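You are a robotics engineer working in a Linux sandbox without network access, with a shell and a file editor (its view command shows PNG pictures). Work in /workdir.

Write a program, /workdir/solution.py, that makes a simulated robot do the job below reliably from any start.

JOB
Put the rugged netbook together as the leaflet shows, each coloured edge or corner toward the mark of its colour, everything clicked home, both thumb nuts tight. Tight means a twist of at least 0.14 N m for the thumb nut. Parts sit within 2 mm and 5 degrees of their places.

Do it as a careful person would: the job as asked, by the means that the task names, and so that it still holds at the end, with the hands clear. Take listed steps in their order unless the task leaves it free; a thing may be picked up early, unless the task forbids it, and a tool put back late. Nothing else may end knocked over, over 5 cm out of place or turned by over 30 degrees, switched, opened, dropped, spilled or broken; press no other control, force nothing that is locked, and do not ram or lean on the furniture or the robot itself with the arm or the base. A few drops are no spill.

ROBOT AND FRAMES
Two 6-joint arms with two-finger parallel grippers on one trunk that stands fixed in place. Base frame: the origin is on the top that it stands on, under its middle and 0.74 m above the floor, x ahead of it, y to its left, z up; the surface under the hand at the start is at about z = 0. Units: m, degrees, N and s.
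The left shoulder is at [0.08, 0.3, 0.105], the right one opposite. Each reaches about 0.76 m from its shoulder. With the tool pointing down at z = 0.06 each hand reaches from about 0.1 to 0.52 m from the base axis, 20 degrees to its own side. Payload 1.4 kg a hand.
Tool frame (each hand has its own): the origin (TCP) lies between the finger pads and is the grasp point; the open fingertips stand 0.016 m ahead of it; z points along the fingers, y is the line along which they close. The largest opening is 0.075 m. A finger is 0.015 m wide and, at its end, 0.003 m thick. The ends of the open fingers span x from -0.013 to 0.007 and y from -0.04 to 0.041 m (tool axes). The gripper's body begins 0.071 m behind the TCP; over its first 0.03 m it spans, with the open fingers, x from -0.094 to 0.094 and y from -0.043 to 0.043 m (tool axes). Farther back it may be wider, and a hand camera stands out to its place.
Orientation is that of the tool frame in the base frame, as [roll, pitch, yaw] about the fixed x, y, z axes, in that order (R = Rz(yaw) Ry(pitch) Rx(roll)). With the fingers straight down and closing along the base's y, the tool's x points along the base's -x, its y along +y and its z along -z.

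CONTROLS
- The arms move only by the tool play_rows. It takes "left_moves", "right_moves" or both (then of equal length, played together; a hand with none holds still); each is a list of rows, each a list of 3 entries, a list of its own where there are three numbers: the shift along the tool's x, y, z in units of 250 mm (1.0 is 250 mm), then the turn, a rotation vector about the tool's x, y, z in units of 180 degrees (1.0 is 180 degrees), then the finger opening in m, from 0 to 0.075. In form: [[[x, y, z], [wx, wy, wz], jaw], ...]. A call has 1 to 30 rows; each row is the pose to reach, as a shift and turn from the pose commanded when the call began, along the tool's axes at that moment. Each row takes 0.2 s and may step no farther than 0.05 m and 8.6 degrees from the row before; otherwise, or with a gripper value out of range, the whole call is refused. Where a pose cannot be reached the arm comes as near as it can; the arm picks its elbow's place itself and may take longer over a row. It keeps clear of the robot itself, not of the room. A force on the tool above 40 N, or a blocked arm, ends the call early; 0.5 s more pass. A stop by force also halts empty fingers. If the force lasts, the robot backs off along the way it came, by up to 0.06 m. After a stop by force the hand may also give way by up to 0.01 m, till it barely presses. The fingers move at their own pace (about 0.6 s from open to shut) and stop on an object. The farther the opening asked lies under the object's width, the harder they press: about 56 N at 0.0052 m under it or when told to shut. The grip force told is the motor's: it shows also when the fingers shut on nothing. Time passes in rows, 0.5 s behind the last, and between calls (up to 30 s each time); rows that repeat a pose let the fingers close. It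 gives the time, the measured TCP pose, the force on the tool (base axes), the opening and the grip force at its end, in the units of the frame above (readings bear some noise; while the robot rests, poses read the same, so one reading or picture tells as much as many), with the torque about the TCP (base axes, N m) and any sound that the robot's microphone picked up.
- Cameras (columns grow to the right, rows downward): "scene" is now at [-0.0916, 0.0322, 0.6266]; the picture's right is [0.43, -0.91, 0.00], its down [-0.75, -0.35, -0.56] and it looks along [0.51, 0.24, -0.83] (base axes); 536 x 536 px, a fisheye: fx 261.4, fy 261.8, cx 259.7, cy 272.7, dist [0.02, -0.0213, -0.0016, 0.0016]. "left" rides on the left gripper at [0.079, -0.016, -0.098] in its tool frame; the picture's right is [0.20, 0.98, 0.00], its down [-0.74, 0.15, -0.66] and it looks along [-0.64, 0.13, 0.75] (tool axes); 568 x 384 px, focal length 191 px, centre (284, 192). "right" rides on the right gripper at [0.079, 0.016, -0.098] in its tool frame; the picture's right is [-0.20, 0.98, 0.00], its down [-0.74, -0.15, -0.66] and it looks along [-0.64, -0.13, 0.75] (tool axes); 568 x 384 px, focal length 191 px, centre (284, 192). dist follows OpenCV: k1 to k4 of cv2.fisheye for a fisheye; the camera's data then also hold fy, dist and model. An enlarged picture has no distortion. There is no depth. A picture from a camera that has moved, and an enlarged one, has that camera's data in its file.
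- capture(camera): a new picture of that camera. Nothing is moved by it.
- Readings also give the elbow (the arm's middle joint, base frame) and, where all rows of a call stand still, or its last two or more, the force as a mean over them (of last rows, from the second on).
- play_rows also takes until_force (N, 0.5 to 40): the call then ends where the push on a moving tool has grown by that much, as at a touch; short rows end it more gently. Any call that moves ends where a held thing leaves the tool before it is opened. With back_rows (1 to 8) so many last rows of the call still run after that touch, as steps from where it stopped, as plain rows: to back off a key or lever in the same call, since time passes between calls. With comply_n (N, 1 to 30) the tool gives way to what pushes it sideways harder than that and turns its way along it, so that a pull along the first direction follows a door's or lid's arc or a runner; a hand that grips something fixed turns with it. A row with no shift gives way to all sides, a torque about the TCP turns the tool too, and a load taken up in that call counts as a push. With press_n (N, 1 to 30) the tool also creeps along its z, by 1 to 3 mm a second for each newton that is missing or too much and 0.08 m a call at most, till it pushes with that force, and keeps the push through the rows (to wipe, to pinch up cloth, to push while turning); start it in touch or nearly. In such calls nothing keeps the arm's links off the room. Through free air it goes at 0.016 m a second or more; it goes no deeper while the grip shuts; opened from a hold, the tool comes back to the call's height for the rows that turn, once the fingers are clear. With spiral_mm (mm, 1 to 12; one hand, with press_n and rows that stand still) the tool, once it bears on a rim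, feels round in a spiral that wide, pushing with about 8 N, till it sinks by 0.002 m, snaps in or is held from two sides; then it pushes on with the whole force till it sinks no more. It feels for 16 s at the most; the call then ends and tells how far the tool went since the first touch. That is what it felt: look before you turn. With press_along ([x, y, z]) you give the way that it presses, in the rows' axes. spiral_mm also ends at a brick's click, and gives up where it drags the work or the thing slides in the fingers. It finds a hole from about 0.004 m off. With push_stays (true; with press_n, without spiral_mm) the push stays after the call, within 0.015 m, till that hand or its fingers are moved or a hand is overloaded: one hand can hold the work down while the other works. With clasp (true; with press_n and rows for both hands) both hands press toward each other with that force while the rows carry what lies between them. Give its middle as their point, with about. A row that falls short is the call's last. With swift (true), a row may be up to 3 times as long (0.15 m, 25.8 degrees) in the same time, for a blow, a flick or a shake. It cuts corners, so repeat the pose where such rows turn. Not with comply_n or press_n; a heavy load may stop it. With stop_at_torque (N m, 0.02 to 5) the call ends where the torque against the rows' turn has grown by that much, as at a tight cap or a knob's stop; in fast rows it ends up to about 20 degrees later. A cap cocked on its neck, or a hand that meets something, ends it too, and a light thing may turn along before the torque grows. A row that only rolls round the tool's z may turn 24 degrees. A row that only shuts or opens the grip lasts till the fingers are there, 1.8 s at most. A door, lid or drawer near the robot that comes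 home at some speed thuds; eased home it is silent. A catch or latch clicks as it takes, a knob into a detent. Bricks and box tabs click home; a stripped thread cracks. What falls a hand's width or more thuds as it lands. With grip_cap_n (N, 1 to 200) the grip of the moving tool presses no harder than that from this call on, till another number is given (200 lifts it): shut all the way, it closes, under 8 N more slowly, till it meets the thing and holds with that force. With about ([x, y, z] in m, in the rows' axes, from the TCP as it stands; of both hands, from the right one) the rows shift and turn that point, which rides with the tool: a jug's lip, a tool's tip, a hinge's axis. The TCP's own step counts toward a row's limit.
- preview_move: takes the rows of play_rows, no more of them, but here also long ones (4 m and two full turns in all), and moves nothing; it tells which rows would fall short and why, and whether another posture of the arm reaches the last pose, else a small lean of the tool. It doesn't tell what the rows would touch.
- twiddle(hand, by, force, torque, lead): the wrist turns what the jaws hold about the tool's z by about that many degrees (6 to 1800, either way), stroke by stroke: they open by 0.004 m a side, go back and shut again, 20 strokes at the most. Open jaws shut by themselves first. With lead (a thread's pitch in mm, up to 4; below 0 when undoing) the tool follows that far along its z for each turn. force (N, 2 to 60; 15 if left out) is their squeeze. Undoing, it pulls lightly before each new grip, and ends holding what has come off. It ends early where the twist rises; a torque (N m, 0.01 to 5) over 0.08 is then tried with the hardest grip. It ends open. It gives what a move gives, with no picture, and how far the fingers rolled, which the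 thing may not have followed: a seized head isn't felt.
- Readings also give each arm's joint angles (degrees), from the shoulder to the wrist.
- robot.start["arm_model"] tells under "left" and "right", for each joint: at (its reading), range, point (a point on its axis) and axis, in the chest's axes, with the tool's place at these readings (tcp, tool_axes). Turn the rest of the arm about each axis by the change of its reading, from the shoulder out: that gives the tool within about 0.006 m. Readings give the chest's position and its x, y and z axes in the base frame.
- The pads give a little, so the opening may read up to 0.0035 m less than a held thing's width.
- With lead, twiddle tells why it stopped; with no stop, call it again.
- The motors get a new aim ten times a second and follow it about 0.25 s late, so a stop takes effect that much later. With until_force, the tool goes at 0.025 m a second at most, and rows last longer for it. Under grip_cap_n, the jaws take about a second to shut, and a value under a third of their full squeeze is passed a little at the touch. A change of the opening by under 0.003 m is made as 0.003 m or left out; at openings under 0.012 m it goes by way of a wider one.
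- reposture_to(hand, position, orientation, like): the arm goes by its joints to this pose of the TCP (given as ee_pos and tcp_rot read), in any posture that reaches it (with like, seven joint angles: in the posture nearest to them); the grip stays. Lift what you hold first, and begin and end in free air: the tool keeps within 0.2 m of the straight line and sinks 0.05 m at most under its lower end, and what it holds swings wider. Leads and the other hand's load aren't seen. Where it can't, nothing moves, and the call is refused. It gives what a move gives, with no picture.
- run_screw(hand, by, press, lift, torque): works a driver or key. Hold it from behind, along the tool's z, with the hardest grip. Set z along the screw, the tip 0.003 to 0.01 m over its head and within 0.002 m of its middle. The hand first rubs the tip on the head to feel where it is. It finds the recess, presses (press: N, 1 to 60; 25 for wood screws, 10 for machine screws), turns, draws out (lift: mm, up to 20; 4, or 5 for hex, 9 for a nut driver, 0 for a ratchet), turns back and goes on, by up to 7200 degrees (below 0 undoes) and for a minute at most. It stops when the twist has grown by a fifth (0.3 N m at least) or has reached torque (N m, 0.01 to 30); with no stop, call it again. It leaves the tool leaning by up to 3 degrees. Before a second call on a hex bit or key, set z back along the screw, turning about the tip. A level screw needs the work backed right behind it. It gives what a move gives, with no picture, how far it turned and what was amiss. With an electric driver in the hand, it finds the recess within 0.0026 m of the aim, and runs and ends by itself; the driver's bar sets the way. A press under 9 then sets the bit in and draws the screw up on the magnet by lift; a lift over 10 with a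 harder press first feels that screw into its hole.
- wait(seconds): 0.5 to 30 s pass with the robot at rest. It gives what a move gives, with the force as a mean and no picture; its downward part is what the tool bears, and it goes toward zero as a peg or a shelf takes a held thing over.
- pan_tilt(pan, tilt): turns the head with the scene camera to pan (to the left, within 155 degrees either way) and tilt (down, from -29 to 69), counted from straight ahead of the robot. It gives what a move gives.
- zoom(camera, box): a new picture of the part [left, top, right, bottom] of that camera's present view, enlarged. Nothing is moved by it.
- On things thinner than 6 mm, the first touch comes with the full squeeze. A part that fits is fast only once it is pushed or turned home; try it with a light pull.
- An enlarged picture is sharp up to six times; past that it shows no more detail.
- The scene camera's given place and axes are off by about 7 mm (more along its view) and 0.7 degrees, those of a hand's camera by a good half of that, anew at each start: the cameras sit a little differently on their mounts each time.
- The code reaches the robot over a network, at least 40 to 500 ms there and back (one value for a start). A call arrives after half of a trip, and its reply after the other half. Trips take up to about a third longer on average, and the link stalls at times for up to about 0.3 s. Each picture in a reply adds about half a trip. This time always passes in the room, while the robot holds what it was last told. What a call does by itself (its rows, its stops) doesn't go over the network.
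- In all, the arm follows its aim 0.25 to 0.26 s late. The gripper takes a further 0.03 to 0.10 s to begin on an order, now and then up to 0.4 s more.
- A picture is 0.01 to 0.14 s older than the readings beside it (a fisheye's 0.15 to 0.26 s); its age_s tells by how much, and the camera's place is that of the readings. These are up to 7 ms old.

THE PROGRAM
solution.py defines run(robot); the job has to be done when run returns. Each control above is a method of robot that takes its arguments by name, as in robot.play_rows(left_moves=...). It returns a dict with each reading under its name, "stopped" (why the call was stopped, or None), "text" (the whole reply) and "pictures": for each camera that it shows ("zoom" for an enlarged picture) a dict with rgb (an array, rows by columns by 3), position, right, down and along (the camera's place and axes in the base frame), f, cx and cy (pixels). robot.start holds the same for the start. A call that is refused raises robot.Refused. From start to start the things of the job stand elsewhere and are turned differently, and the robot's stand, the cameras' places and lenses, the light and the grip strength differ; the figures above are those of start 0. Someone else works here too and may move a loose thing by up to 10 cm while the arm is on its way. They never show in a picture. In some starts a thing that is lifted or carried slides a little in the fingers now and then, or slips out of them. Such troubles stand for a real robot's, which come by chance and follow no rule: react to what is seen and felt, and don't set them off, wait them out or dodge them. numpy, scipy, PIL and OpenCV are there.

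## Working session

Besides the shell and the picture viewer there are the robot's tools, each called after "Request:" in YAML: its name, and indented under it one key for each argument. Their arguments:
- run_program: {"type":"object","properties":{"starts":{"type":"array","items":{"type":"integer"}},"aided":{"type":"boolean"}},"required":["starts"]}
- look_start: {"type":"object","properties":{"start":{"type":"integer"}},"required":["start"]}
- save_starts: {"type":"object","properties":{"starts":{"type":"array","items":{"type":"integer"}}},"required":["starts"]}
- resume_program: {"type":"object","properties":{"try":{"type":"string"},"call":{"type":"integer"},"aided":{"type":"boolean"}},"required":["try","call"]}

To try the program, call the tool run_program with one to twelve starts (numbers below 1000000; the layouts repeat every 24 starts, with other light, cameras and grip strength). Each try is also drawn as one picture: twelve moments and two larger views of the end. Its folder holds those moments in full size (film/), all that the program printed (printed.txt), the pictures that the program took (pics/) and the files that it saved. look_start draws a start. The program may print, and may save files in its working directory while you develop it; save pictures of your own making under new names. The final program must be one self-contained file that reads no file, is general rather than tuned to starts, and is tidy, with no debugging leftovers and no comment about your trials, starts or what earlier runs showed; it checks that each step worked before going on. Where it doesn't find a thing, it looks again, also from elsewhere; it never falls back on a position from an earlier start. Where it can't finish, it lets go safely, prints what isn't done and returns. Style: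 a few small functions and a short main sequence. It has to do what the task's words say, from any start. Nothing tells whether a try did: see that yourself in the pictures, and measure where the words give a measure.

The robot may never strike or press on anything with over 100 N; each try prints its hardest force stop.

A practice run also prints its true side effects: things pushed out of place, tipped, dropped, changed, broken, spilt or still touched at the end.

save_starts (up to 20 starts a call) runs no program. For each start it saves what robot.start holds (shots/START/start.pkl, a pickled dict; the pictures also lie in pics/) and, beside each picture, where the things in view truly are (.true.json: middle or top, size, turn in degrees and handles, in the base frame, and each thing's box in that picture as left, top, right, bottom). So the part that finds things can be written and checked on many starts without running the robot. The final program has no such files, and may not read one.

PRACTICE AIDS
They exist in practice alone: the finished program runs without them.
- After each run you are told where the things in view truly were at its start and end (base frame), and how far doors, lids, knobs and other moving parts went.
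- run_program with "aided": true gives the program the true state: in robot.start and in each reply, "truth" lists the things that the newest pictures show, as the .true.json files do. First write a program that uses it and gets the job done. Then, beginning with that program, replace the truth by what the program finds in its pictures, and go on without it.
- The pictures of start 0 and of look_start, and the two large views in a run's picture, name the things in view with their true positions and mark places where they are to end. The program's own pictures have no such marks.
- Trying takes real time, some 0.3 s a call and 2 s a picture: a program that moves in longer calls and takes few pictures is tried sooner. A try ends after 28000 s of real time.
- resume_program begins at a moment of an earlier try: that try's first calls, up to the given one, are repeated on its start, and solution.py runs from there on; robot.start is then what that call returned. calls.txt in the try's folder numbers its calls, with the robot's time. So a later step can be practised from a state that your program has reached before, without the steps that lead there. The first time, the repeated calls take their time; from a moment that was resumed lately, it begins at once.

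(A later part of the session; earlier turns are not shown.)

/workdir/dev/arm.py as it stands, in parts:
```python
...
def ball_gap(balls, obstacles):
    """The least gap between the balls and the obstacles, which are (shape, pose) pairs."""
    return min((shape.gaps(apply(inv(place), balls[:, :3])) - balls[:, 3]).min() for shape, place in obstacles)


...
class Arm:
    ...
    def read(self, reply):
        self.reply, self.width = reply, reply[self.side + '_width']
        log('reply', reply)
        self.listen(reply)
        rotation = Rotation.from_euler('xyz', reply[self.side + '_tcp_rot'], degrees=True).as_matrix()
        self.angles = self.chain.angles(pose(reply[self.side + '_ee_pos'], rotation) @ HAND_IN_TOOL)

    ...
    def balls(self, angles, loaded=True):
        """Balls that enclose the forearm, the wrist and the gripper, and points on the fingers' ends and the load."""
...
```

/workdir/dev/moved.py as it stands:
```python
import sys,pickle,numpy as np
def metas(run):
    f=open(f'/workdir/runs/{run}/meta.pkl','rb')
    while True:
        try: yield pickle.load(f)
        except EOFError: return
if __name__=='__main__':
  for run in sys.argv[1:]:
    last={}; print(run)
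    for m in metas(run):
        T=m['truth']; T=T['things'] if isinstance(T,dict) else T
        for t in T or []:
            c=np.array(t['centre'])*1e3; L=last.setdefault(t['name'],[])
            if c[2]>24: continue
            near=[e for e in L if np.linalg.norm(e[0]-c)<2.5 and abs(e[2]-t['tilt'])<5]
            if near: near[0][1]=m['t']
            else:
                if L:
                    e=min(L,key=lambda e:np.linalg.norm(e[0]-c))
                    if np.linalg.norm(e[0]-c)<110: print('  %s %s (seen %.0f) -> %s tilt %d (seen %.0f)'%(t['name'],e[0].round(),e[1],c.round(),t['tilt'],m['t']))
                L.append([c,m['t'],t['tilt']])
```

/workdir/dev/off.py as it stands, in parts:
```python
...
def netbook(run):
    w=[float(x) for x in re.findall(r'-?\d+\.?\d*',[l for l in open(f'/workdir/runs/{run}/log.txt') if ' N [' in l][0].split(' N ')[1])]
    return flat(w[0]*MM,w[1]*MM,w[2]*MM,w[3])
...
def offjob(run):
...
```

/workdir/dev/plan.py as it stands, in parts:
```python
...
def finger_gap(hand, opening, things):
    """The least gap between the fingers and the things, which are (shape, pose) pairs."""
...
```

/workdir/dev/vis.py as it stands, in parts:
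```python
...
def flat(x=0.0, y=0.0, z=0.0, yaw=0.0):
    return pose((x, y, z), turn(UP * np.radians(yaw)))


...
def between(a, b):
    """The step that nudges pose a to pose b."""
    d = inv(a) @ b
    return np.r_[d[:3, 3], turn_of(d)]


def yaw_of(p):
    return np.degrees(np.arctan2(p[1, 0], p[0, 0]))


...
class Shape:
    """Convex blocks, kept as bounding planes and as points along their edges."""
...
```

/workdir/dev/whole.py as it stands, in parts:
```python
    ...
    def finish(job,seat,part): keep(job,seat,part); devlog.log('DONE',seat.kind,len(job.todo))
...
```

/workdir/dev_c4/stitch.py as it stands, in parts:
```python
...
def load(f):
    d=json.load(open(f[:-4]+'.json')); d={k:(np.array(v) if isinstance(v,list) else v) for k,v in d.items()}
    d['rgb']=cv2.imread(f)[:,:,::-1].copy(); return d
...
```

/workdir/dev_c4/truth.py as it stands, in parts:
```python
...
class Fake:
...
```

```bash
cd /workdir && awk '{split($1,p,"/"); if (p[1]+0>=738 && p[1]+0<=752) print}' runs/024_start8/log.txt | grep " move \| align \| gripped" | sed 's/, /,/g' | cut -c1-260; echo; awk '{split($1,p,"/"); if (p[1]+0>=682 && p[1]+0<=696) print}' runs/024_start8/log.txt | grep " move \| align \| gripped" | sed 's/, /,/g' | cut -c1-260
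```

```text
740/1065 move left 1 [-58.32,45.91,45.01,-95.01,3.87,47.83] [0.4,-0.71,6.12,-5.91,0.14,0.66] [0.09,-0.03,-0.39,0.08,-0.15,-0.04] [1.0,-1.0,1.0,-1.0,1.0,1.0] [0.47,1.45,0.89,0.93,1.04,0.76] [-0.0,-0.0,-0.0,0.0,-0.0,0.0]
740/1065 align 0 [ 2.09 -2.59  0.   -1.36 -0.74  0.04] above 9.09
741/1066 move left 1 [-58.4,45.24,47.3,-97.35,4.02,47.87] [0.0,-0.7,1.91,-2.26,0.0,0.0] [0.1,-0.07,-0.13,0.14,-0.05,0.08] [0.0,-1.0,1.0,-1.0,0.0,0.0] [0.48,1.46,0.85,0.91,1.04,0.75] [0.01,-0.0,-0.1,0.01,0.0,-0.01]
741/1066 align 1 [0.76 0.57 0.   0.   0.17 0.21] above 4.86
743/1067 move left 0 [-58.5,45.68,47.43,-97.48,4.07,47.79] [0.0,0.38,0.0,0.0,0.0,0.0] [0.03,-0.2,0.2,-0.12,-0.05,-0.07] [0.0,1.0,0.0,0.0,0.0,0.0] [0.48,1.47,0.83,0.89,1.04,0.75] [0.01,-0.01,-0.12,0.03,0.0,-0.01]
748/1072 gripped [-2.11 -0.13 -4.6   0.45  0.27 -0.26] 66.40 67.80 54.50
750/1076 move left 0 [-58.53,46.45,43.16,-93.2,4.0,47.81] [0.0,-0.15,-4.22,4.27,0.0,0.0] [0.01,0.32,-1.1,0.33,-0.05,0.06] [0.0,-1.0,-1.0,1.0,0.0,0.0] [0.48,1.47,0.83,0.89,1.04,0.75] [-0.0,-0.0,-0.0,0.0,-0.0,-0.0]

684/983 move left 1 [-68.3,48.91,39.44,-91.29,3.69,57.68] [0.7,0.42,3.17,-3.67,-0.62,-0.18] [-0.01,-0.09,-0.82,0.58,0.14,0.08] [1.0,1.0,1.0,-1.0,-1.0,-1.0] [0.48,1.45,0.93,0.94,1.08,0.75] [-0.0,-0.0,-0.0,0.0,-0.0,0.0]
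684/983 align 0 [ 1.27 -2.18  0.   -1.11 -0.6  -0.02] above 7.19
685/984 move left 1 [-68.29,49.0,40.26,-92.41,3.67,57.6] [0.0,0.0,0.0,-0.55,0.11,0.0] [-0.04,-0.06,0.16,-0.24,0.02,-0.03] [0.0,0.0,0.0,-1.0,1.0,0.0] [0.48,1.44,0.89,0.89,1.06,0.75] [-0.0,-0.01,-0.36,0.22,0.02,-0.0]
685/984 align 1 [-0.13 -0.47  0.   -0.76 -0.36 -0.09] above 7.29
687/986 move left 0 [-68.25,49.74,40.09,-92.18,3.65,57.63] [0.0,0.68,0.0,0.0,0.0,0.0] [0.0,-0.66,-0.24,0.06,-0.02,-0.0] [0.0,1.0,0.0,0.0,0.0,0.0] [0.48,1.44,0.89,0.93,1.06,0.75] [-0.0,-0.01,-0.36,0.18,0.02,-0.0]
688/988 gripped [-0.79  1.7  -3.68  1.15  0.7  -0.01] 29.00 30.00 55.50
691/992 move left 0 [-68.23,50.53,35.46,-87.72,3.61,57.6] [0.0,0.21,-4.92,4.57,0.0,0.0] [-0.03,-0.56,-0.24,-0.29,-0.0,0.08] [0.0,1.0,-1.0,1.0,0.0,0.0] [0.48,1.44,0.89,0.93,1.06,0.75] [-0.0,-0.0,-0.0,0.0,-0.0,-0.0]
```

```bash
cd /workdir && cat > dev/an024.py <<'EOF'
import re,glob,sys,numpy as np,json
np.set_printoptions(precision=2,suppress=True,linewidth=200)
R=[]
for f in glob.glob('/workdir/runs/02[234]_start*/log.txt'):
    L=open(f).read().split('\n')
    for i,l in enumerate(L):
        if ' move ' in l:
            v=[json.loads(x) for x in re.findall(r'\[.*?\]',l)]
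            if len(v)<6: continue
            at,d,miss,way,play,sag=map(np.array,v)
            nxt=' '.join(x.split()[1] for x in L[i+1:i+2] if len(x.split())>1)
            if way[1]>0 and np.abs(way).sum()<1.1 and nxt=='gripped':
                s,e,w=np.radians(at[1:4]); lever=.264*np.sin(s)+.25*np.sin(s+e)
                g=float(re.findall(r'\[(.*?)\]',L[i+1])[0].split()[2])
                R.append((f[14:26].split('/')[0][2:],l.split()[2][0],lever,d[1],miss[1],play[1],g))
for r in sorted(R,key=lambda r:r[2]):
    if r[2]>.33: print(r[0],r[1],np.array(r[2:]))
A=np.array([r[2:] for r in R]); n=A[:,0]<.33; print('near',n.sum(),A[n].mean(0),A[n].std(0))
EOF
python dev/an024.py
```

```text
4_start3 l [ 0.33  0.39  0.24  1.23 -0.13]
2_start8 l [ 0.34  0.58  0.3   1.32 -0.02]
2_start18 r [0.34 0.18 0.03 1.08 1.22]
4_start13 l [0.34 0.52 0.43 1.16 0.12]
2_start1 l [ 0.35  0.14  0.04  1.07 -1.84]
4_start8 l [ 0.35  0.48 -0.34  1.45  1.98]
3_start6 l [0.36 0.31 0.09 1.11 1.89]
4_start8 l [ 0.36  0.53 -0.35  1.46  1.47]
2_start1 l [0.36 0.6  0.29 1.04 0.9 ]
4_start8 l [ 0.37  0.63 -0.17  1.45  1.64]
4_start8 l [0.37 0.43 0.2  1.41 1.85]
4_start8 l [ 0.38  0.5  -0.53  1.53  1.41]
4_start3 l [ 0.38  0.59 -0.02  1.03 -1.17]
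2_start8 l [ 0.38  0.57 -0.32  1.38 -0.17]
4_start8 l [ 0.38  0.58 -0.36  1.52  1.76]
4_start3 l [0.39 0.36 0.16 1.18 0.16]
4_start13 l [ 0.39  0.51 -0.07  1.09  0.3 ]
2_start18 l [ 0.39  0.33  0.04  1.09 -0.18]
4_start3 r [ 0.4   0.57 -0.06  1.07  1.53]
2_start8 l [0.4  0.3  0.11 1.14 0.87]
4_start8 l [ 0.4   0.33 -0.76  1.52 -3.7 ]
4_start8 l [ 0.4   0.35  0.26  1.15 -0.23]
3_start8 l [ 0.4   0.47  0.08  1.2  -0.84]
4_start8 l [ 0.4   0.35 -0.37  1.43 -0.74]
3_start8 l [ 0.4   0.79  0.67  1.29 -0.45]
4_start8 l [ 0.41  0.42 -0.23  1.45  0.32]
3_start6 l [ 0.41  0.24 -0.16  1.25 -1.4 ]
3_start1 l [ 0.41  0.29  0.09  1.14 -0.05]
4_start8 l [ 0.42  0.89 -0.69  1.42 -1.96]
2_start1 l [ 0.42  0.28  0.13  1.58 -1.71]
3_start8 l [0.42 0.24 0.13 1.16 0.98]
2_start0 l [ 0.42  0.17 -0.13  1.34  0.95]
4_start8 l [ 0.42  0.54  0.38  1.08 -0.24]
2_start8 l [ 0.42  0.67 -0.34  1.09 -0.3 ]
3_start18 l [ 0.43  0.29  0.22  1.18 -0.77]
3_start6 r [0.43 0.36 0.24 1.16 0.52]
4_start8 l [ 0.43  0.17  0.06  1.21 -0.82]
3_start8 l [ 0.43  0.35 -0.15  1.28 -1.11]
4_start8 l [ 0.44  0.38 -0.2   1.47 -4.6 ]
4_start3 l [ 0.44  0.4  -0.33  1.37  0.73]
2_start1 r [0.44 0.71 0.59 1.24 0.84]
2_start1 l [ 0.44  1.13 -0.44  1.16 -0.69]
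2_start1 l [ 0.45  0.98  0.22  1.3  -2.68]
4_start13 l [0.45 0.93 0.9  1.58 6.82]
2_start8 l [ 0.45  0.2  -0.05  1.26  0.51]
2_start0 l [ 0.45  0.39 -0.26  1.31  0.6 ]
4_start3 l [ 0.45  0.19 -0.45  1.35 -1.7 ]
4_start8 l [ 0.45  0.68 -0.66  1.44 -3.68]
4_start13 l [ 0.46  0.45 -0.92  1.39 -3.4 ]
4_start8 l [ 0.46  0.35 -0.36  1.46 -0.32]
4_start8 l [ 0.46  0.48 -0.22  1.57 -0.63]
4_start8 l [ 0.47  0.45 -0.89  1.39  1.7 ]
2_start0 l [ 0.47  0.16 -0.78  1.15 -1.13]
4_start13 l [0.47 0.91 0.71 1.58 7.56]
3_start18 l [0.48 0.18 0.02 1.09 1.  ]
4_start13 l [ 0.48  0.27 -0.41  1.47  0.31]
2_start18 l [0.48 0.87 0.32 1.09 2.38]
4_start13 l [ 0.48  0.58 -0.69  1.26 -2.67]
near 34 [0.26 0.95 0.07 1.25 0.08] [0.05 0.4  0.22 0.11 0.96]
```

```bash
cd /workdir && awk '{split($1,p,"/"); if (p[1]+0>=905 && p[1]+0<=965) print}' runs/024_start3/log.txt | grep -v " align \| register \| regauge \|TRUE\| misfit\| pressed" | sed 's/, /,/g' | cut -c1-130 | tail -42
```

```text
906/1197 move right 1 [68.31,48.99,36.31,-100.16,5.87,20.6] [0.0,0.0,0.0,0.38,0.31,0.0] [0.06,0.08,-0.14,0.43,-0.02,-0.06] [0.0,0.
907/1199 move right 1 [68.25,48.91,36.45,-100.28,6.03,20.66] [0.0,0.0,0.0,0.32,0.14,0.0] [-0.02,-0.07,0.09,0.15,-0.23,0.0] [0.0,0.
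909/1201 move right 1 [68.27,48.99,36.36,-100.21,5.99,20.66] [0.0,0.0,0.0,0.22,-0.27,0.0] [0.01,-0.13,0.22,-0.3,0.02,0.04] [0.0,0.
910/1204 move right 0 [68.26,49.87,36.14,-99.91,5.97,20.61] [0.0,0.75,0.0,0.0,0.0,0.0] [0.02,-0.26,-0.11,0.52,0.11,-0.07] [0.0,1.0
910/1204 touch -1.05 depth 0.20
910/1207 pic 59 held
910/1207 SEATED 1 0.59 -0.24 0.20
916/1212 move right 0 [68.35,50.71,31.5,-96.35,5.79,20.66] [0.0,0.64,-4.71,4.11,0.0,0.0] [0.09,-0.28,-0.35,-0.0,-0.07,-0.05] [0.0,
916/1213 push left 4.28 51.71
916/1213 route 95.59 19
922/1218 move right 1 [10.03,11.54,80.11,-91.65,0.0,-0.03] [-58.24,-39.45,48.27,4.7,-5.86,-20.75] [-0.15,-0.15,0.37,-0.03,0.3,0.25
926/1220 move right 0 [0.0,-40.0,85.0,-135.0,0.0,0.0] [-10.18,-51.69,5.26,-43.37,0.3,0.28] [0.36,0.98,-0.04,-0.75,-0.56,-0.02] [-1
927/1222 route 58.71 12
932/1225 move left 1 [-40.96,1.03,102.94,-106.63,-1.75,-6.19] [-31.47,-10.13,21.47,-12.6,-0.85,-6.19] [0.08,-0.13,0.27,-0.3,0.31,-
932/1227 inspect memory 0.98 [-0.41 -0.14  0.46  2.4   0.45  0.  ]
932/1227 pic 60 inspect
932/1227 CHECK memory 0.44 3.19 2.44 True
937/1231 move left 1 [-40.7,0.07,106.9,-112.49,-2.04,-6.35] [0.35,-1.07,4.22,-6.17,0.12,-0.61] [0.08,-0.31,0.17,-0.17,-0.05,-0.06]
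939/1233 move left 0 [-40.79,3.35,106.73,-112.32,-1.98,-6.29] [0.0,2.97,0.0,0.0,0.0,0.0] [-0.06,1.44,0.09,-0.09,0.14,0.07] [0.0,1.
941.9 REPLY {'heard': 'snap'}
943/1239 PUSHED 3.58 [ 1.82 -0.25  2.99 -0.13 -0.59 -0.04] True
945/1241 move left 0 [-40.67,1.34,104.53,-109.46,-2.21,-6.42] [0.0,-0.82,-2.0,2.81,0.0,0.0] [-0.1,-0.4,-0.22,-0.1,0.02,0.01] [0.0,
946/1242 move left 0 [-40.57,1.02,102.67,-106.57,-2.24,-6.43] [0.0,-0.72,-2.08,2.79,0.0,0.0] [-0.07,0.02,-0.58,0.23,0.07,0.08] [0.
946/1242 DONE memory 12
946/1243 direct speaker 6 46 None
946/1254 direct speaker 70 46 8.86
946/1254 ===== speaker left 15.80 strain 4.26 4.59 lean 15.00
946/1254 route 57.85 18
964/1265 move left 1 [-38.77,65.78,3.18,-81.06,10.42,50.79] [1.72,64.79,-100.07,25.74,12.72,57.3] [0.19,0.62,-1.72,5.48,0.07,-0.27
964/1267 search speaker 0.03 0.73
964/1268 askew 0.50 0.53 [ 3.41  0.04  3.87  3.53 -0.27 -0.5 ]
964/1268 locate speaker 0.50 [ 27.19 -25.16   4.21  -0.04  -0.02  -4.47] [495.24 -29.83   4.21]
964/1268 pic 61 locate
```

```bash
cd /workdir && awk '{split($1,p,"/"); if (p[1]+0>=1220 && p[1]+0<=1300) print}' runs/024_start8/log.txt | grep -v " align \| register \| regauge \|TRUE\| misfit\| pressed" | sed 's/, /,/g' | cut -c1-330 | grep -A4 -B3 REPLY; grep -A3 -B12 "out of reach" runs/024_start8/texts.txt | grep "left_ee\|left_tcp\|left_joint\|out of\|right_joint" | cut -c1-300; cd dev; python -c "
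from off import *
job=Job(truth.Fake(8))
for a in job.arms: print(np.degrees(a.chain.limits), a.chain.links)"
```

```text
1242/1739 gripped [ 1.61  2.86 -3.7   0.45  0.29 -2.12] 13.00 13.60 54.70
1244/1741 move left 0 [24.02,37.71,68.77,-118.82,-22.28,115.72] [0.0,-1.44,-2.33,3.66,0.0,0.0] [-0.01,-0.07,0.19,-0.62,-0.05,0.16] [0.0,-1.0,-1.0,1.0,0.0,0.0] [0.45,1.52,0.97,1.0,1.08,1.08] [0.0,-0.0,-0.0,-0.0,-0.0,0.0]
1244/1741 route 27.29 40
1263.4 REPLY {'left hand out of reach,approached as far as the arm can': "row 27 (row 27: the arm would meet the robot's body; short by 0.019 m and 0.0 degrees)"}
1264/1763 MISHAP the left arm was stopped: left hand out of reach,approached as far as the arm can
1267/1766 move left 0 [-89.03,24.24,82.64,-88.65,17.81,-48.82] [0.0,-1.39,-2.74,4.01,0.0,0.0] [-0.03,-0.25,-0.22,0.02,0.01,0.0] [0.0,-1.0,-1.0,1.0,0.0,0.0] [0.45,1.52,0.97,1.0,1.08,1.08] [-0.0,-0.0,-0.0,0.0,0.0,0.0]
1267/1766 route 25.60 39
1286/1788 move left 1 [24.01,38.1,70.05,-120.85,-22.04,118.0] [113.01,13.61,-12.81,-32.18,-39.85,166.83] [-0.21,-1.06,0.08,-0.13,-0.26,2.36] [1.0,1.0,1.0,-1.0,1.0,1.0] [0.45,1.52,0.97,1.0,1.08,1.08] [0.0,-0.0,-0.0,-0.0,-0.0,0.0]
left_ee_pos: [0.1468, 0.0274, 0.0487]
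left_tcp_rot: [-177.6, -24.9, 38.8]
left_joint angles: [89.1, 25.7, 0.0, 99.4, 72.7, 107.8, -48.8]
left hand out of reach, approached as far as the arm can: row 27 (row 27: the arm would meet the robot's body; short by 0.019 m and 0.0 degrees)
[[-173.    -88.01  -11.74 -254.24  -88.   -118.01]
 [ 148.    117.99  161.26  -78.24   88.    117.99]] [[ 0.06  0.3   0.1 ]
 [ 0.02  0.    0.  ]
 [ 0.    0.    0.26]
 [ 0.    0.    0.25]
 [-0.   -0.   -0.07]
 [ 0.    0.    0.  ]
 [-0.05 -0.   -0.18]]
[[-148.    -88.01  -11.76 -254.24  -88.   -118.  ]
 [ 173.    117.99  161.24  -78.24   88.    118.  ]] [[ 0.06 -0.3   0.1 ]
 [ 0.02  0.    0.  ]
 [ 0.    0.    0.26]
 [ 0.    0.    0.25]
 [-0.   -0.   -0.07]
 [ 0.    0.    0.  ]
 [-0.05  0.   -0.18]]
```

```bash
cd /workdir && awk '{split($1,p,"/"); if (p[1]+0>=918 && p[1]+0<=946) print}' runs/024_start8/log.txt | grep " align \| move \| register \| regauge " | sed 's/, /,/g' | awk '/ move /{print "      ",$6,$7,$9,$10; next}{print}' | cut -c1-170 | head -50
```

```text
       [0.0,0.31,0.0,0.0,0.0,0.0] [-0.05,-0.52,0.29,-0.09,0.03,-0.01] [0.39,1.35,0.83,0.74,0.8,0.64] [0.0,0.02,-0.02,-0.09,0.05,0.0]
918/1345 register 0.61 [ 0.14 -0.   -0.6   0.01 -0.14 -0.03]
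918/1345 regauge 0.90 [-0.12 -0.   -0.13  0.03 -0.01  0.03]
       [0.0,0.36,-3.36,3.0,0.0,0.0] [0.04,-0.24,-0.72,0.06,0.05,-0.07] [0.39,1.35,0.83,0.74,0.8,0.64] [0.0,-0.0,-0.0,-0.0,0.0,0.0]
921/1352 register 0.75 [ 0.52 -0.36 -0.11  0.01  0.26  0.14]
921/1352 regauge 0.86 [ 1.   -0.12  0.89  0.04  0.33 -0.02]
921/1353 align 0 [ 1.99  6.01  0.    1.29 -0.59 -0.03] above 8.61
       [0.0,0.25,0.21,-1.56,0.0,0.0] [0.15,-0.35,-0.27,-0.48,0.02,-0.05] [0.39,1.35,0.83,0.74,0.8,0.64] [0.0,-0.0,-0.0,-0.0,0.0,0.0]
924/1356 align 1 [-0.52  3.54  0.    0.52 -0.25  0.07] above 1.63
       [0.23,-0.35,-0.27,-0.48,0.0,-0.14] [0.08,-0.33,-0.21,-0.44,0.07,-0.09] [0.39,1.3,0.83,0.78,0.8,0.64] [0.0,-0.08,0.0,-0.16,0.0,0.0]
925/1359 align 2 [ 0.27  2.78  0.    0.48 -0.17 -0.  ] above 2.13
       [0.0,-0.33,-0.21,-0.44,0.0,0.0] [0.08,-0.24,-0.2,-0.54,-0.02,-0.07] [0.39,1.35,0.86,0.82,0.8,0.64] [0.0,-0.15,-0.03,-0.29,0.0,0.0]
927/1361 align 3 [-0.18  3.38  0.    0.56 -0.2  -0.  ] above 2.84
       [0.0,0.0,0.0,-0.69,0.42,-0.1] [0.02,-0.1,0.05,-0.66,0.37,0.07] [0.39,1.38,0.86,0.87,0.8,0.64] [0.0,-0.18,-0.03,-0.48,0.0,0.0]
928/1364 align 4 [-0.2   3.09  0.    0.49 -0.27  0.17] above 2.24
       [0.18,-0.34,-0.15,-0.5,0.0,0.0] [0.14,-0.39,0.02,-0.63,-0.01,-0.06] [0.39,1.38,0.86,0.91,0.85,0.64] [0.0,-0.18,-0.03,-0.75,0.09,0.0]
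929/1366 align 5 [ 0.12  2.95  0.    0.53 -0.29  0.07] above 2.64
       [0.0,0.0,0.0,-0.62,0.31,0.0] [0.01,-0.0,-0.04,-0.57,0.33,0.09] [0.39,1.43,0.86,0.95,0.85,0.64] [0.0,-0.29,-0.03,-1.0,0.09,0.0]
931/1369 align 6 [ 0.01  2.92  0.    0.51 -0.28  0.17] above 2.44
       [0.0,0.0,0.0,-0.6,0.36,0.0] [0.11,0.1,-0.16,-0.48,0.23,-0.0] [0.39,1.43,0.86,0.99,0.89,0.64] [0.0,-0.29,-0.03,-1.22,0.16,0.0]
932/1371 align 7 [-0.46  3.11  0.    0.42 -0.38  0.25] above 2.55
       [0.0,0.0,0.0,-0.6,0.52,0.13] [0.01,-0.04,-0.02,-0.55,0.5,0.03] [0.39,1.43,0.86,1.04,0.92,0.64] [0.0,-0.29,-0.03,-1.37,0.19,0.0]
934/1373 align 8 [-0.58  2.95  0.    0.37 -0.36  0.15] above 2.15
       [0.27,-0.34,-0.19,-0.42,-0.22,0.0] [0.12,-0.3,0.01,-0.62,-0.11,0.04] [0.39,1.43,0.86,1.08,0.97,0.64] [0.0,-0.29,-0.03,-1.43,0.36,0.0]
935/1375 align 9 [ 0.36  2.82  0.    0.51 -0.32  0.07] above 3.35
       [0.0,0.0,0.0,-0.61,0.23,0.0] [-0.01,0.02,-0.09,-0.55,0.23,0.01] [0.41,1.47,0.86,1.08,0.97,0.64] [0.02,-0.34,-0.03,-1.43,0.36,0.0]
936/1378 align 10 [ 0.45  2.79  0.    0.49 -0.31  0.07] above 3.14
       [0.0,0.0,0.0,-0.61,0.2,0.0] [0.04,-0.0,-0.02,-0.59,0.21,0.06] [0.41,1.47,0.86,1.08,0.97,0.64] [0.02,-0.34,-0.03,-1.43,0.36,0.0]
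938/1380 align 11 [ 0.14  2.88  0.    0.48 -0.31  0.17] above 3.05
       [0.0,0.0,0.0,-0.6,0.32,0.1] [0.01,-0.07,0.12,-0.7,0.2,-0.0] [0.41,1.47,0.86,1.08,0.97,0.64] [0.02,-0.34,-0.03,-1.43,0.36,0.0]
939/1382 align 12 [ 0.37  2.78  0.    0.48 -0.4   0.05] above 3.05
       [0.0,0.0,0.0,-0.61,0.21,0.0] [0.04,0.03,-0.09,-0.55,0.23,0.06] [0.41,1.47,0.86,1.08,1.0,0.64] [0.02,-0.34,-0.03,-1.43,0.39,0.0]
940/1384 align 13 [ 0.06  2.96  0.    0.47 -0.4   0.15] above 2.95
       [0.0,0.0,0.0,-0.62,0.34,0.0] [0.06,0.09,-0.15,-0.47,0.3,-0.05] [0.41,1.47,0.86,1.08,1.0,0.64] [0.02,-0.34,-0.03,-1.43,0.39,0.0]
942/1387 align 14 [-0.33  2.95  0.    0.38 -0.4   0.15] above 3.06
       [0.0,0.0,0.0,-0.58,0.45,0.0] [0.03,-0.06,0.13,-0.69,0.35,-0.03] [0.41,1.47,0.86,1.08,1.04,0.64] [0.02,-0.34,-0.03,-1.43,0.44,0.0]
943/1389 align 15 [-0.29  2.96  0.    0.38 -0.5   0.13] above 3.17
       [0.0,0.0,0.0,-0.59,0.44,0.0] [0.06,-0.04,0.06,-0.63,0.35,0.04] [0.41,1.47,0.86,1.08,1.08,0.64] [0.02,-0.34,-0.03,-1.43,0.52,0.0]
```

```bash
cd /workdir && for f in runs/02[34]_start*/log.txt; do awk '/ CHECK /{k=$3; a=$(NF-2)} / PUSHED /{split($0,x,/[][]/); split(x[2],b," "); print k, "vis",a,"before",$3,"after",b[3],$NF}' $f; done | sort | awk '{printf "%s%s %s/%s/%s%s", ($1!=p?"\n"$1":":","), "", $3,$5,$7,($8=="True"?"c":""); p=$1}'; echo; grep -h "TRUE memory\|TRUE wireless\|TRUE coin" runs/024_start3/log.txt | cut -c1-110 | awk 'NR%3==0'
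```

```text
battery: 10.55/4.17/3.97, 11.25/5.45/1.19c, 12.12/4.16/3.66, 3.92/3.88/0.92c, 6.18/3.05/-0.71c, 8.85/5.97/4.02
coin: 1.99/1.96/1.2c, 2.15/2.29/0.98c
cover: 0.44/-0.04/0.36, 1.96/2.30/2.55
disk: -0.20/-0.02/-0.01
fan: -0.21/0.18/-0.02, -0.36/0.58/0.48, -0.41/-0.71/-0.21, -0.42/0.37/0.26, -0.43/0.57/0.49
foot: 0.95/0.30/-0.13c
heat: -0.36/-1.32/-1.02, -0.45/-2.04/-2.06, -0.49/-1.10/-0.69, 0.69/-1.20/-0.91
inlet: -0.59/0.59/-0.28, 0.36/-0.10/0.52, 0.40/0.61/0.55
memory: 2.40/2.53/2.23c, 2.44/3.83/2.9c, 3.19/3.58/2.99c, 3.58/4.03/3.21c
processor: 0.21/-0.68/-0.18, 0.26/0.83/0.83, 0.39/0.07/0.37, 0.51/0.17/0.38
speaker: -0.29/-0.13/0.07, -0.76/-0.29/-0.09
wireless: 2.29/-0.28/0.21c, 2.35/0.66/0.96c
616 TRUE coin cell [326. 114.  51.] -176.0 tilt 2 [0.049, 0.053] mine [317.6 118.9  48.8]
638 TRUE coin cell [327. 115.  39.] -176.0 tilt 3 [0.037, 0.042] mine [317.8 119.4  37.7]
679 TRUE coin cell [327. 117.  28.] -176.0 tilt 0 [0.027, 0.03] mine [318.  121.7  27.9]
724 TRUE wireless card [261. 232.  49.] -90.0 tilt 1 [0.047, 0.052] mine [249.9 234.9  49.1]
748 TRUE wireless card [262. 231.  43.] -90.0 tilt 1 [0.041, 0.045] mine [250.1 233.8  42.9]
760 TRUE wireless card [262. 230.  28.] -90.0 tilt 0 [0.026, 0.03] mine [250.1 233.2  27.8]
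799 TRUE memory [286. 156.  49.] -90.0 tilt 2 [0.046, 0.052] mine [276.8 159.8  48.1]
819 TRUE memory [287. 154.  28.] -90.0 tilt 0 [0.026, 0.03] mine [277.4 158.3  27.3]
878 TRUE memory [242. 155.  33.] -90.0 tilt 1 [0.031, 0.035] mine [231.7 156.7  32.4]
895 TRUE memory [240. 153.  31.] -90.0 tilt 1 [0.028, 0.033] mine [230.2 156.3  29.3]
932 TRUE memory [243. 154.  28.] -90.0 tilt 0 [0.026, 0.03] mine [233.1 157.7  28. ]
```

```bash
cd /workdir/dev && cat > t_coin.py <<'EOF'
from off import *
from moved import metas
run='024_start8'; job,V=offjob(run)
for seat in SEATS[:4]: job.finish(seat,next(p for p in job.loose if p.kind==seat.kind))
m=[m for m in metas(run) if 535<m['t']<552 and m['tag']=='held'][-1]
part=m['place']@m['scene'][0][1]; hand=m['place']@m['blind'][0][1]; grasp=inv(part)@hand
goal=job.netbook@SEATS[4].place@flat(yaw=yaw_of(inv(job.netbook)@part))
print(between(np.eye(4),grasp)*U, yaw_of(inv(job.netbook)@hand))
for h in (2,3,4,5,6,7,8,10):
    H=flat(z=h*MM)@goal@grasp
    g=[(finger_gap(H,0.0195,[(Shape([b]),job.netbook)]),k) for k,b in enumerate(job.built.blocks)]
    g.sort(); print(h,[(round(a*1e3,1),(job.built.blocks[k][1].mean(0)*1e3).round()) for a,k in g[:2]])
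arm=job.arms[0]; q=np.radians([-89.03,25.6,85.4,-92.6,17.81,-48.82]); B=arm.balls(q)
print([(round(ball_gap(b[None],job.furniture[:1])*1e3)) for b in B]); print(B[6:14]*1e3)
EOF
python t_coin.py
```

```text
[  -0.28    0.16   -2.58    9.95   -0.11 -179.74] 150.04806478905815
2 [(np.float32(-1.6), array([24., 30.,  6.])), (np.float32(-1.6), array([42., 47.,  6.]))]
3 [(np.float32(-2.1), array([24., 30.,  6.])), (np.float32(-1.6), array([42., 47.,  6.]))]
4 [(np.float32(-2.1), array([24., 30.,  6.])), (np.float32(-1.6), array([42., 47.,  6.]))]
5 [(np.float32(-1.7), array([24., 30.,  6.])), (np.float32(-1.1), array([42., 47.,  6.]))]
6 [(np.float32(-0.7), array([24., 30.,  6.])), (np.float32(-0.2), array([42., 47.,  6.]))]
7 [(np.float32(0.0), array([24., 30.,  6.])), (np.float32(0.7), array([42., 47.,  6.]))]
8 [(np.float32(1.0), array([24., 30.,  6.])), (np.float32(1.5), array([42., 47.,  6.]))]
10 [(np.float32(3.0), array([24., 30.,  6.])), (np.float32(3.3), array([42., 47.,  6.]))]
[74, 44, 41, 37, 33, 19, 15, 62, 50, 25, 126, 116, 112, 120, 127, 95]
[[ 86.7  -24.93 122.08  62.  ]
 [131.89 -25.23 103.81  30.  ]
 [ 93.49  20.79 106.6   30.  ]
 [ 69.45 -42.31 171.34  45.  ]
 [173.98  44.77 173.6   36.  ]
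 [136.1   11.52 200.67  25.  ]
 [159.35  38.1   82.35   3.  ]
 [166.31  41.15 127.76   3.  ]]
```

```bash
cd /workdir/dev && cat > t_mem.py <<'EOF'
from off import *
from moved import metas
import json
def raw(run,m):
    for f in sorted(glob.glob(f'/workdir/runs/{run}/pics/*.json')):
        d=json.load(open(f))
        if 'position' in d and abs(d['f']-m['f'])<.01 and np.abs(np.array(d['position'])-m['told'][:3,3]).max()<2e-4 and abs(d['cx']-.5-m['centre'][0])<.1: return f[:-5]+'.png'
if __name__=='__main__':
    ims=[]
    for run,t0,t1 in (('024_start3',775,790),('024_start3',836,860),('024_start3',795,800),('024_start3',700,720)):
        m=[m for m in metas(run) if t0<m['t']<t1][-1]; f=raw(run,m); print(m['tag'],m['t'],f,m['f'])
        im=cv2.imread(f)[::-1,::-1]; ims.append(np.clip(255*(im/255.)**.6,0,255).astype(np.uint8))
    cv2.imwrite('/workdir/tmp/m0.png',np.vstack([np.hstack(ims[:2]),np.hstack(ims[2:])]))
EOF
python t_mem.py
```

```text
locate 781.8 /workdir/runs/024_start3/pics/410_zoom.png 955.0
locate 851.2 /workdir/runs/024_start3/pics/446_zoom.png 455.5
held 799.3 /workdir/runs/024_start3/pics/418_left.png 191.0
locate 706.6 /workdir/runs/024_start3/pics/365_zoom.png 955.0
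```

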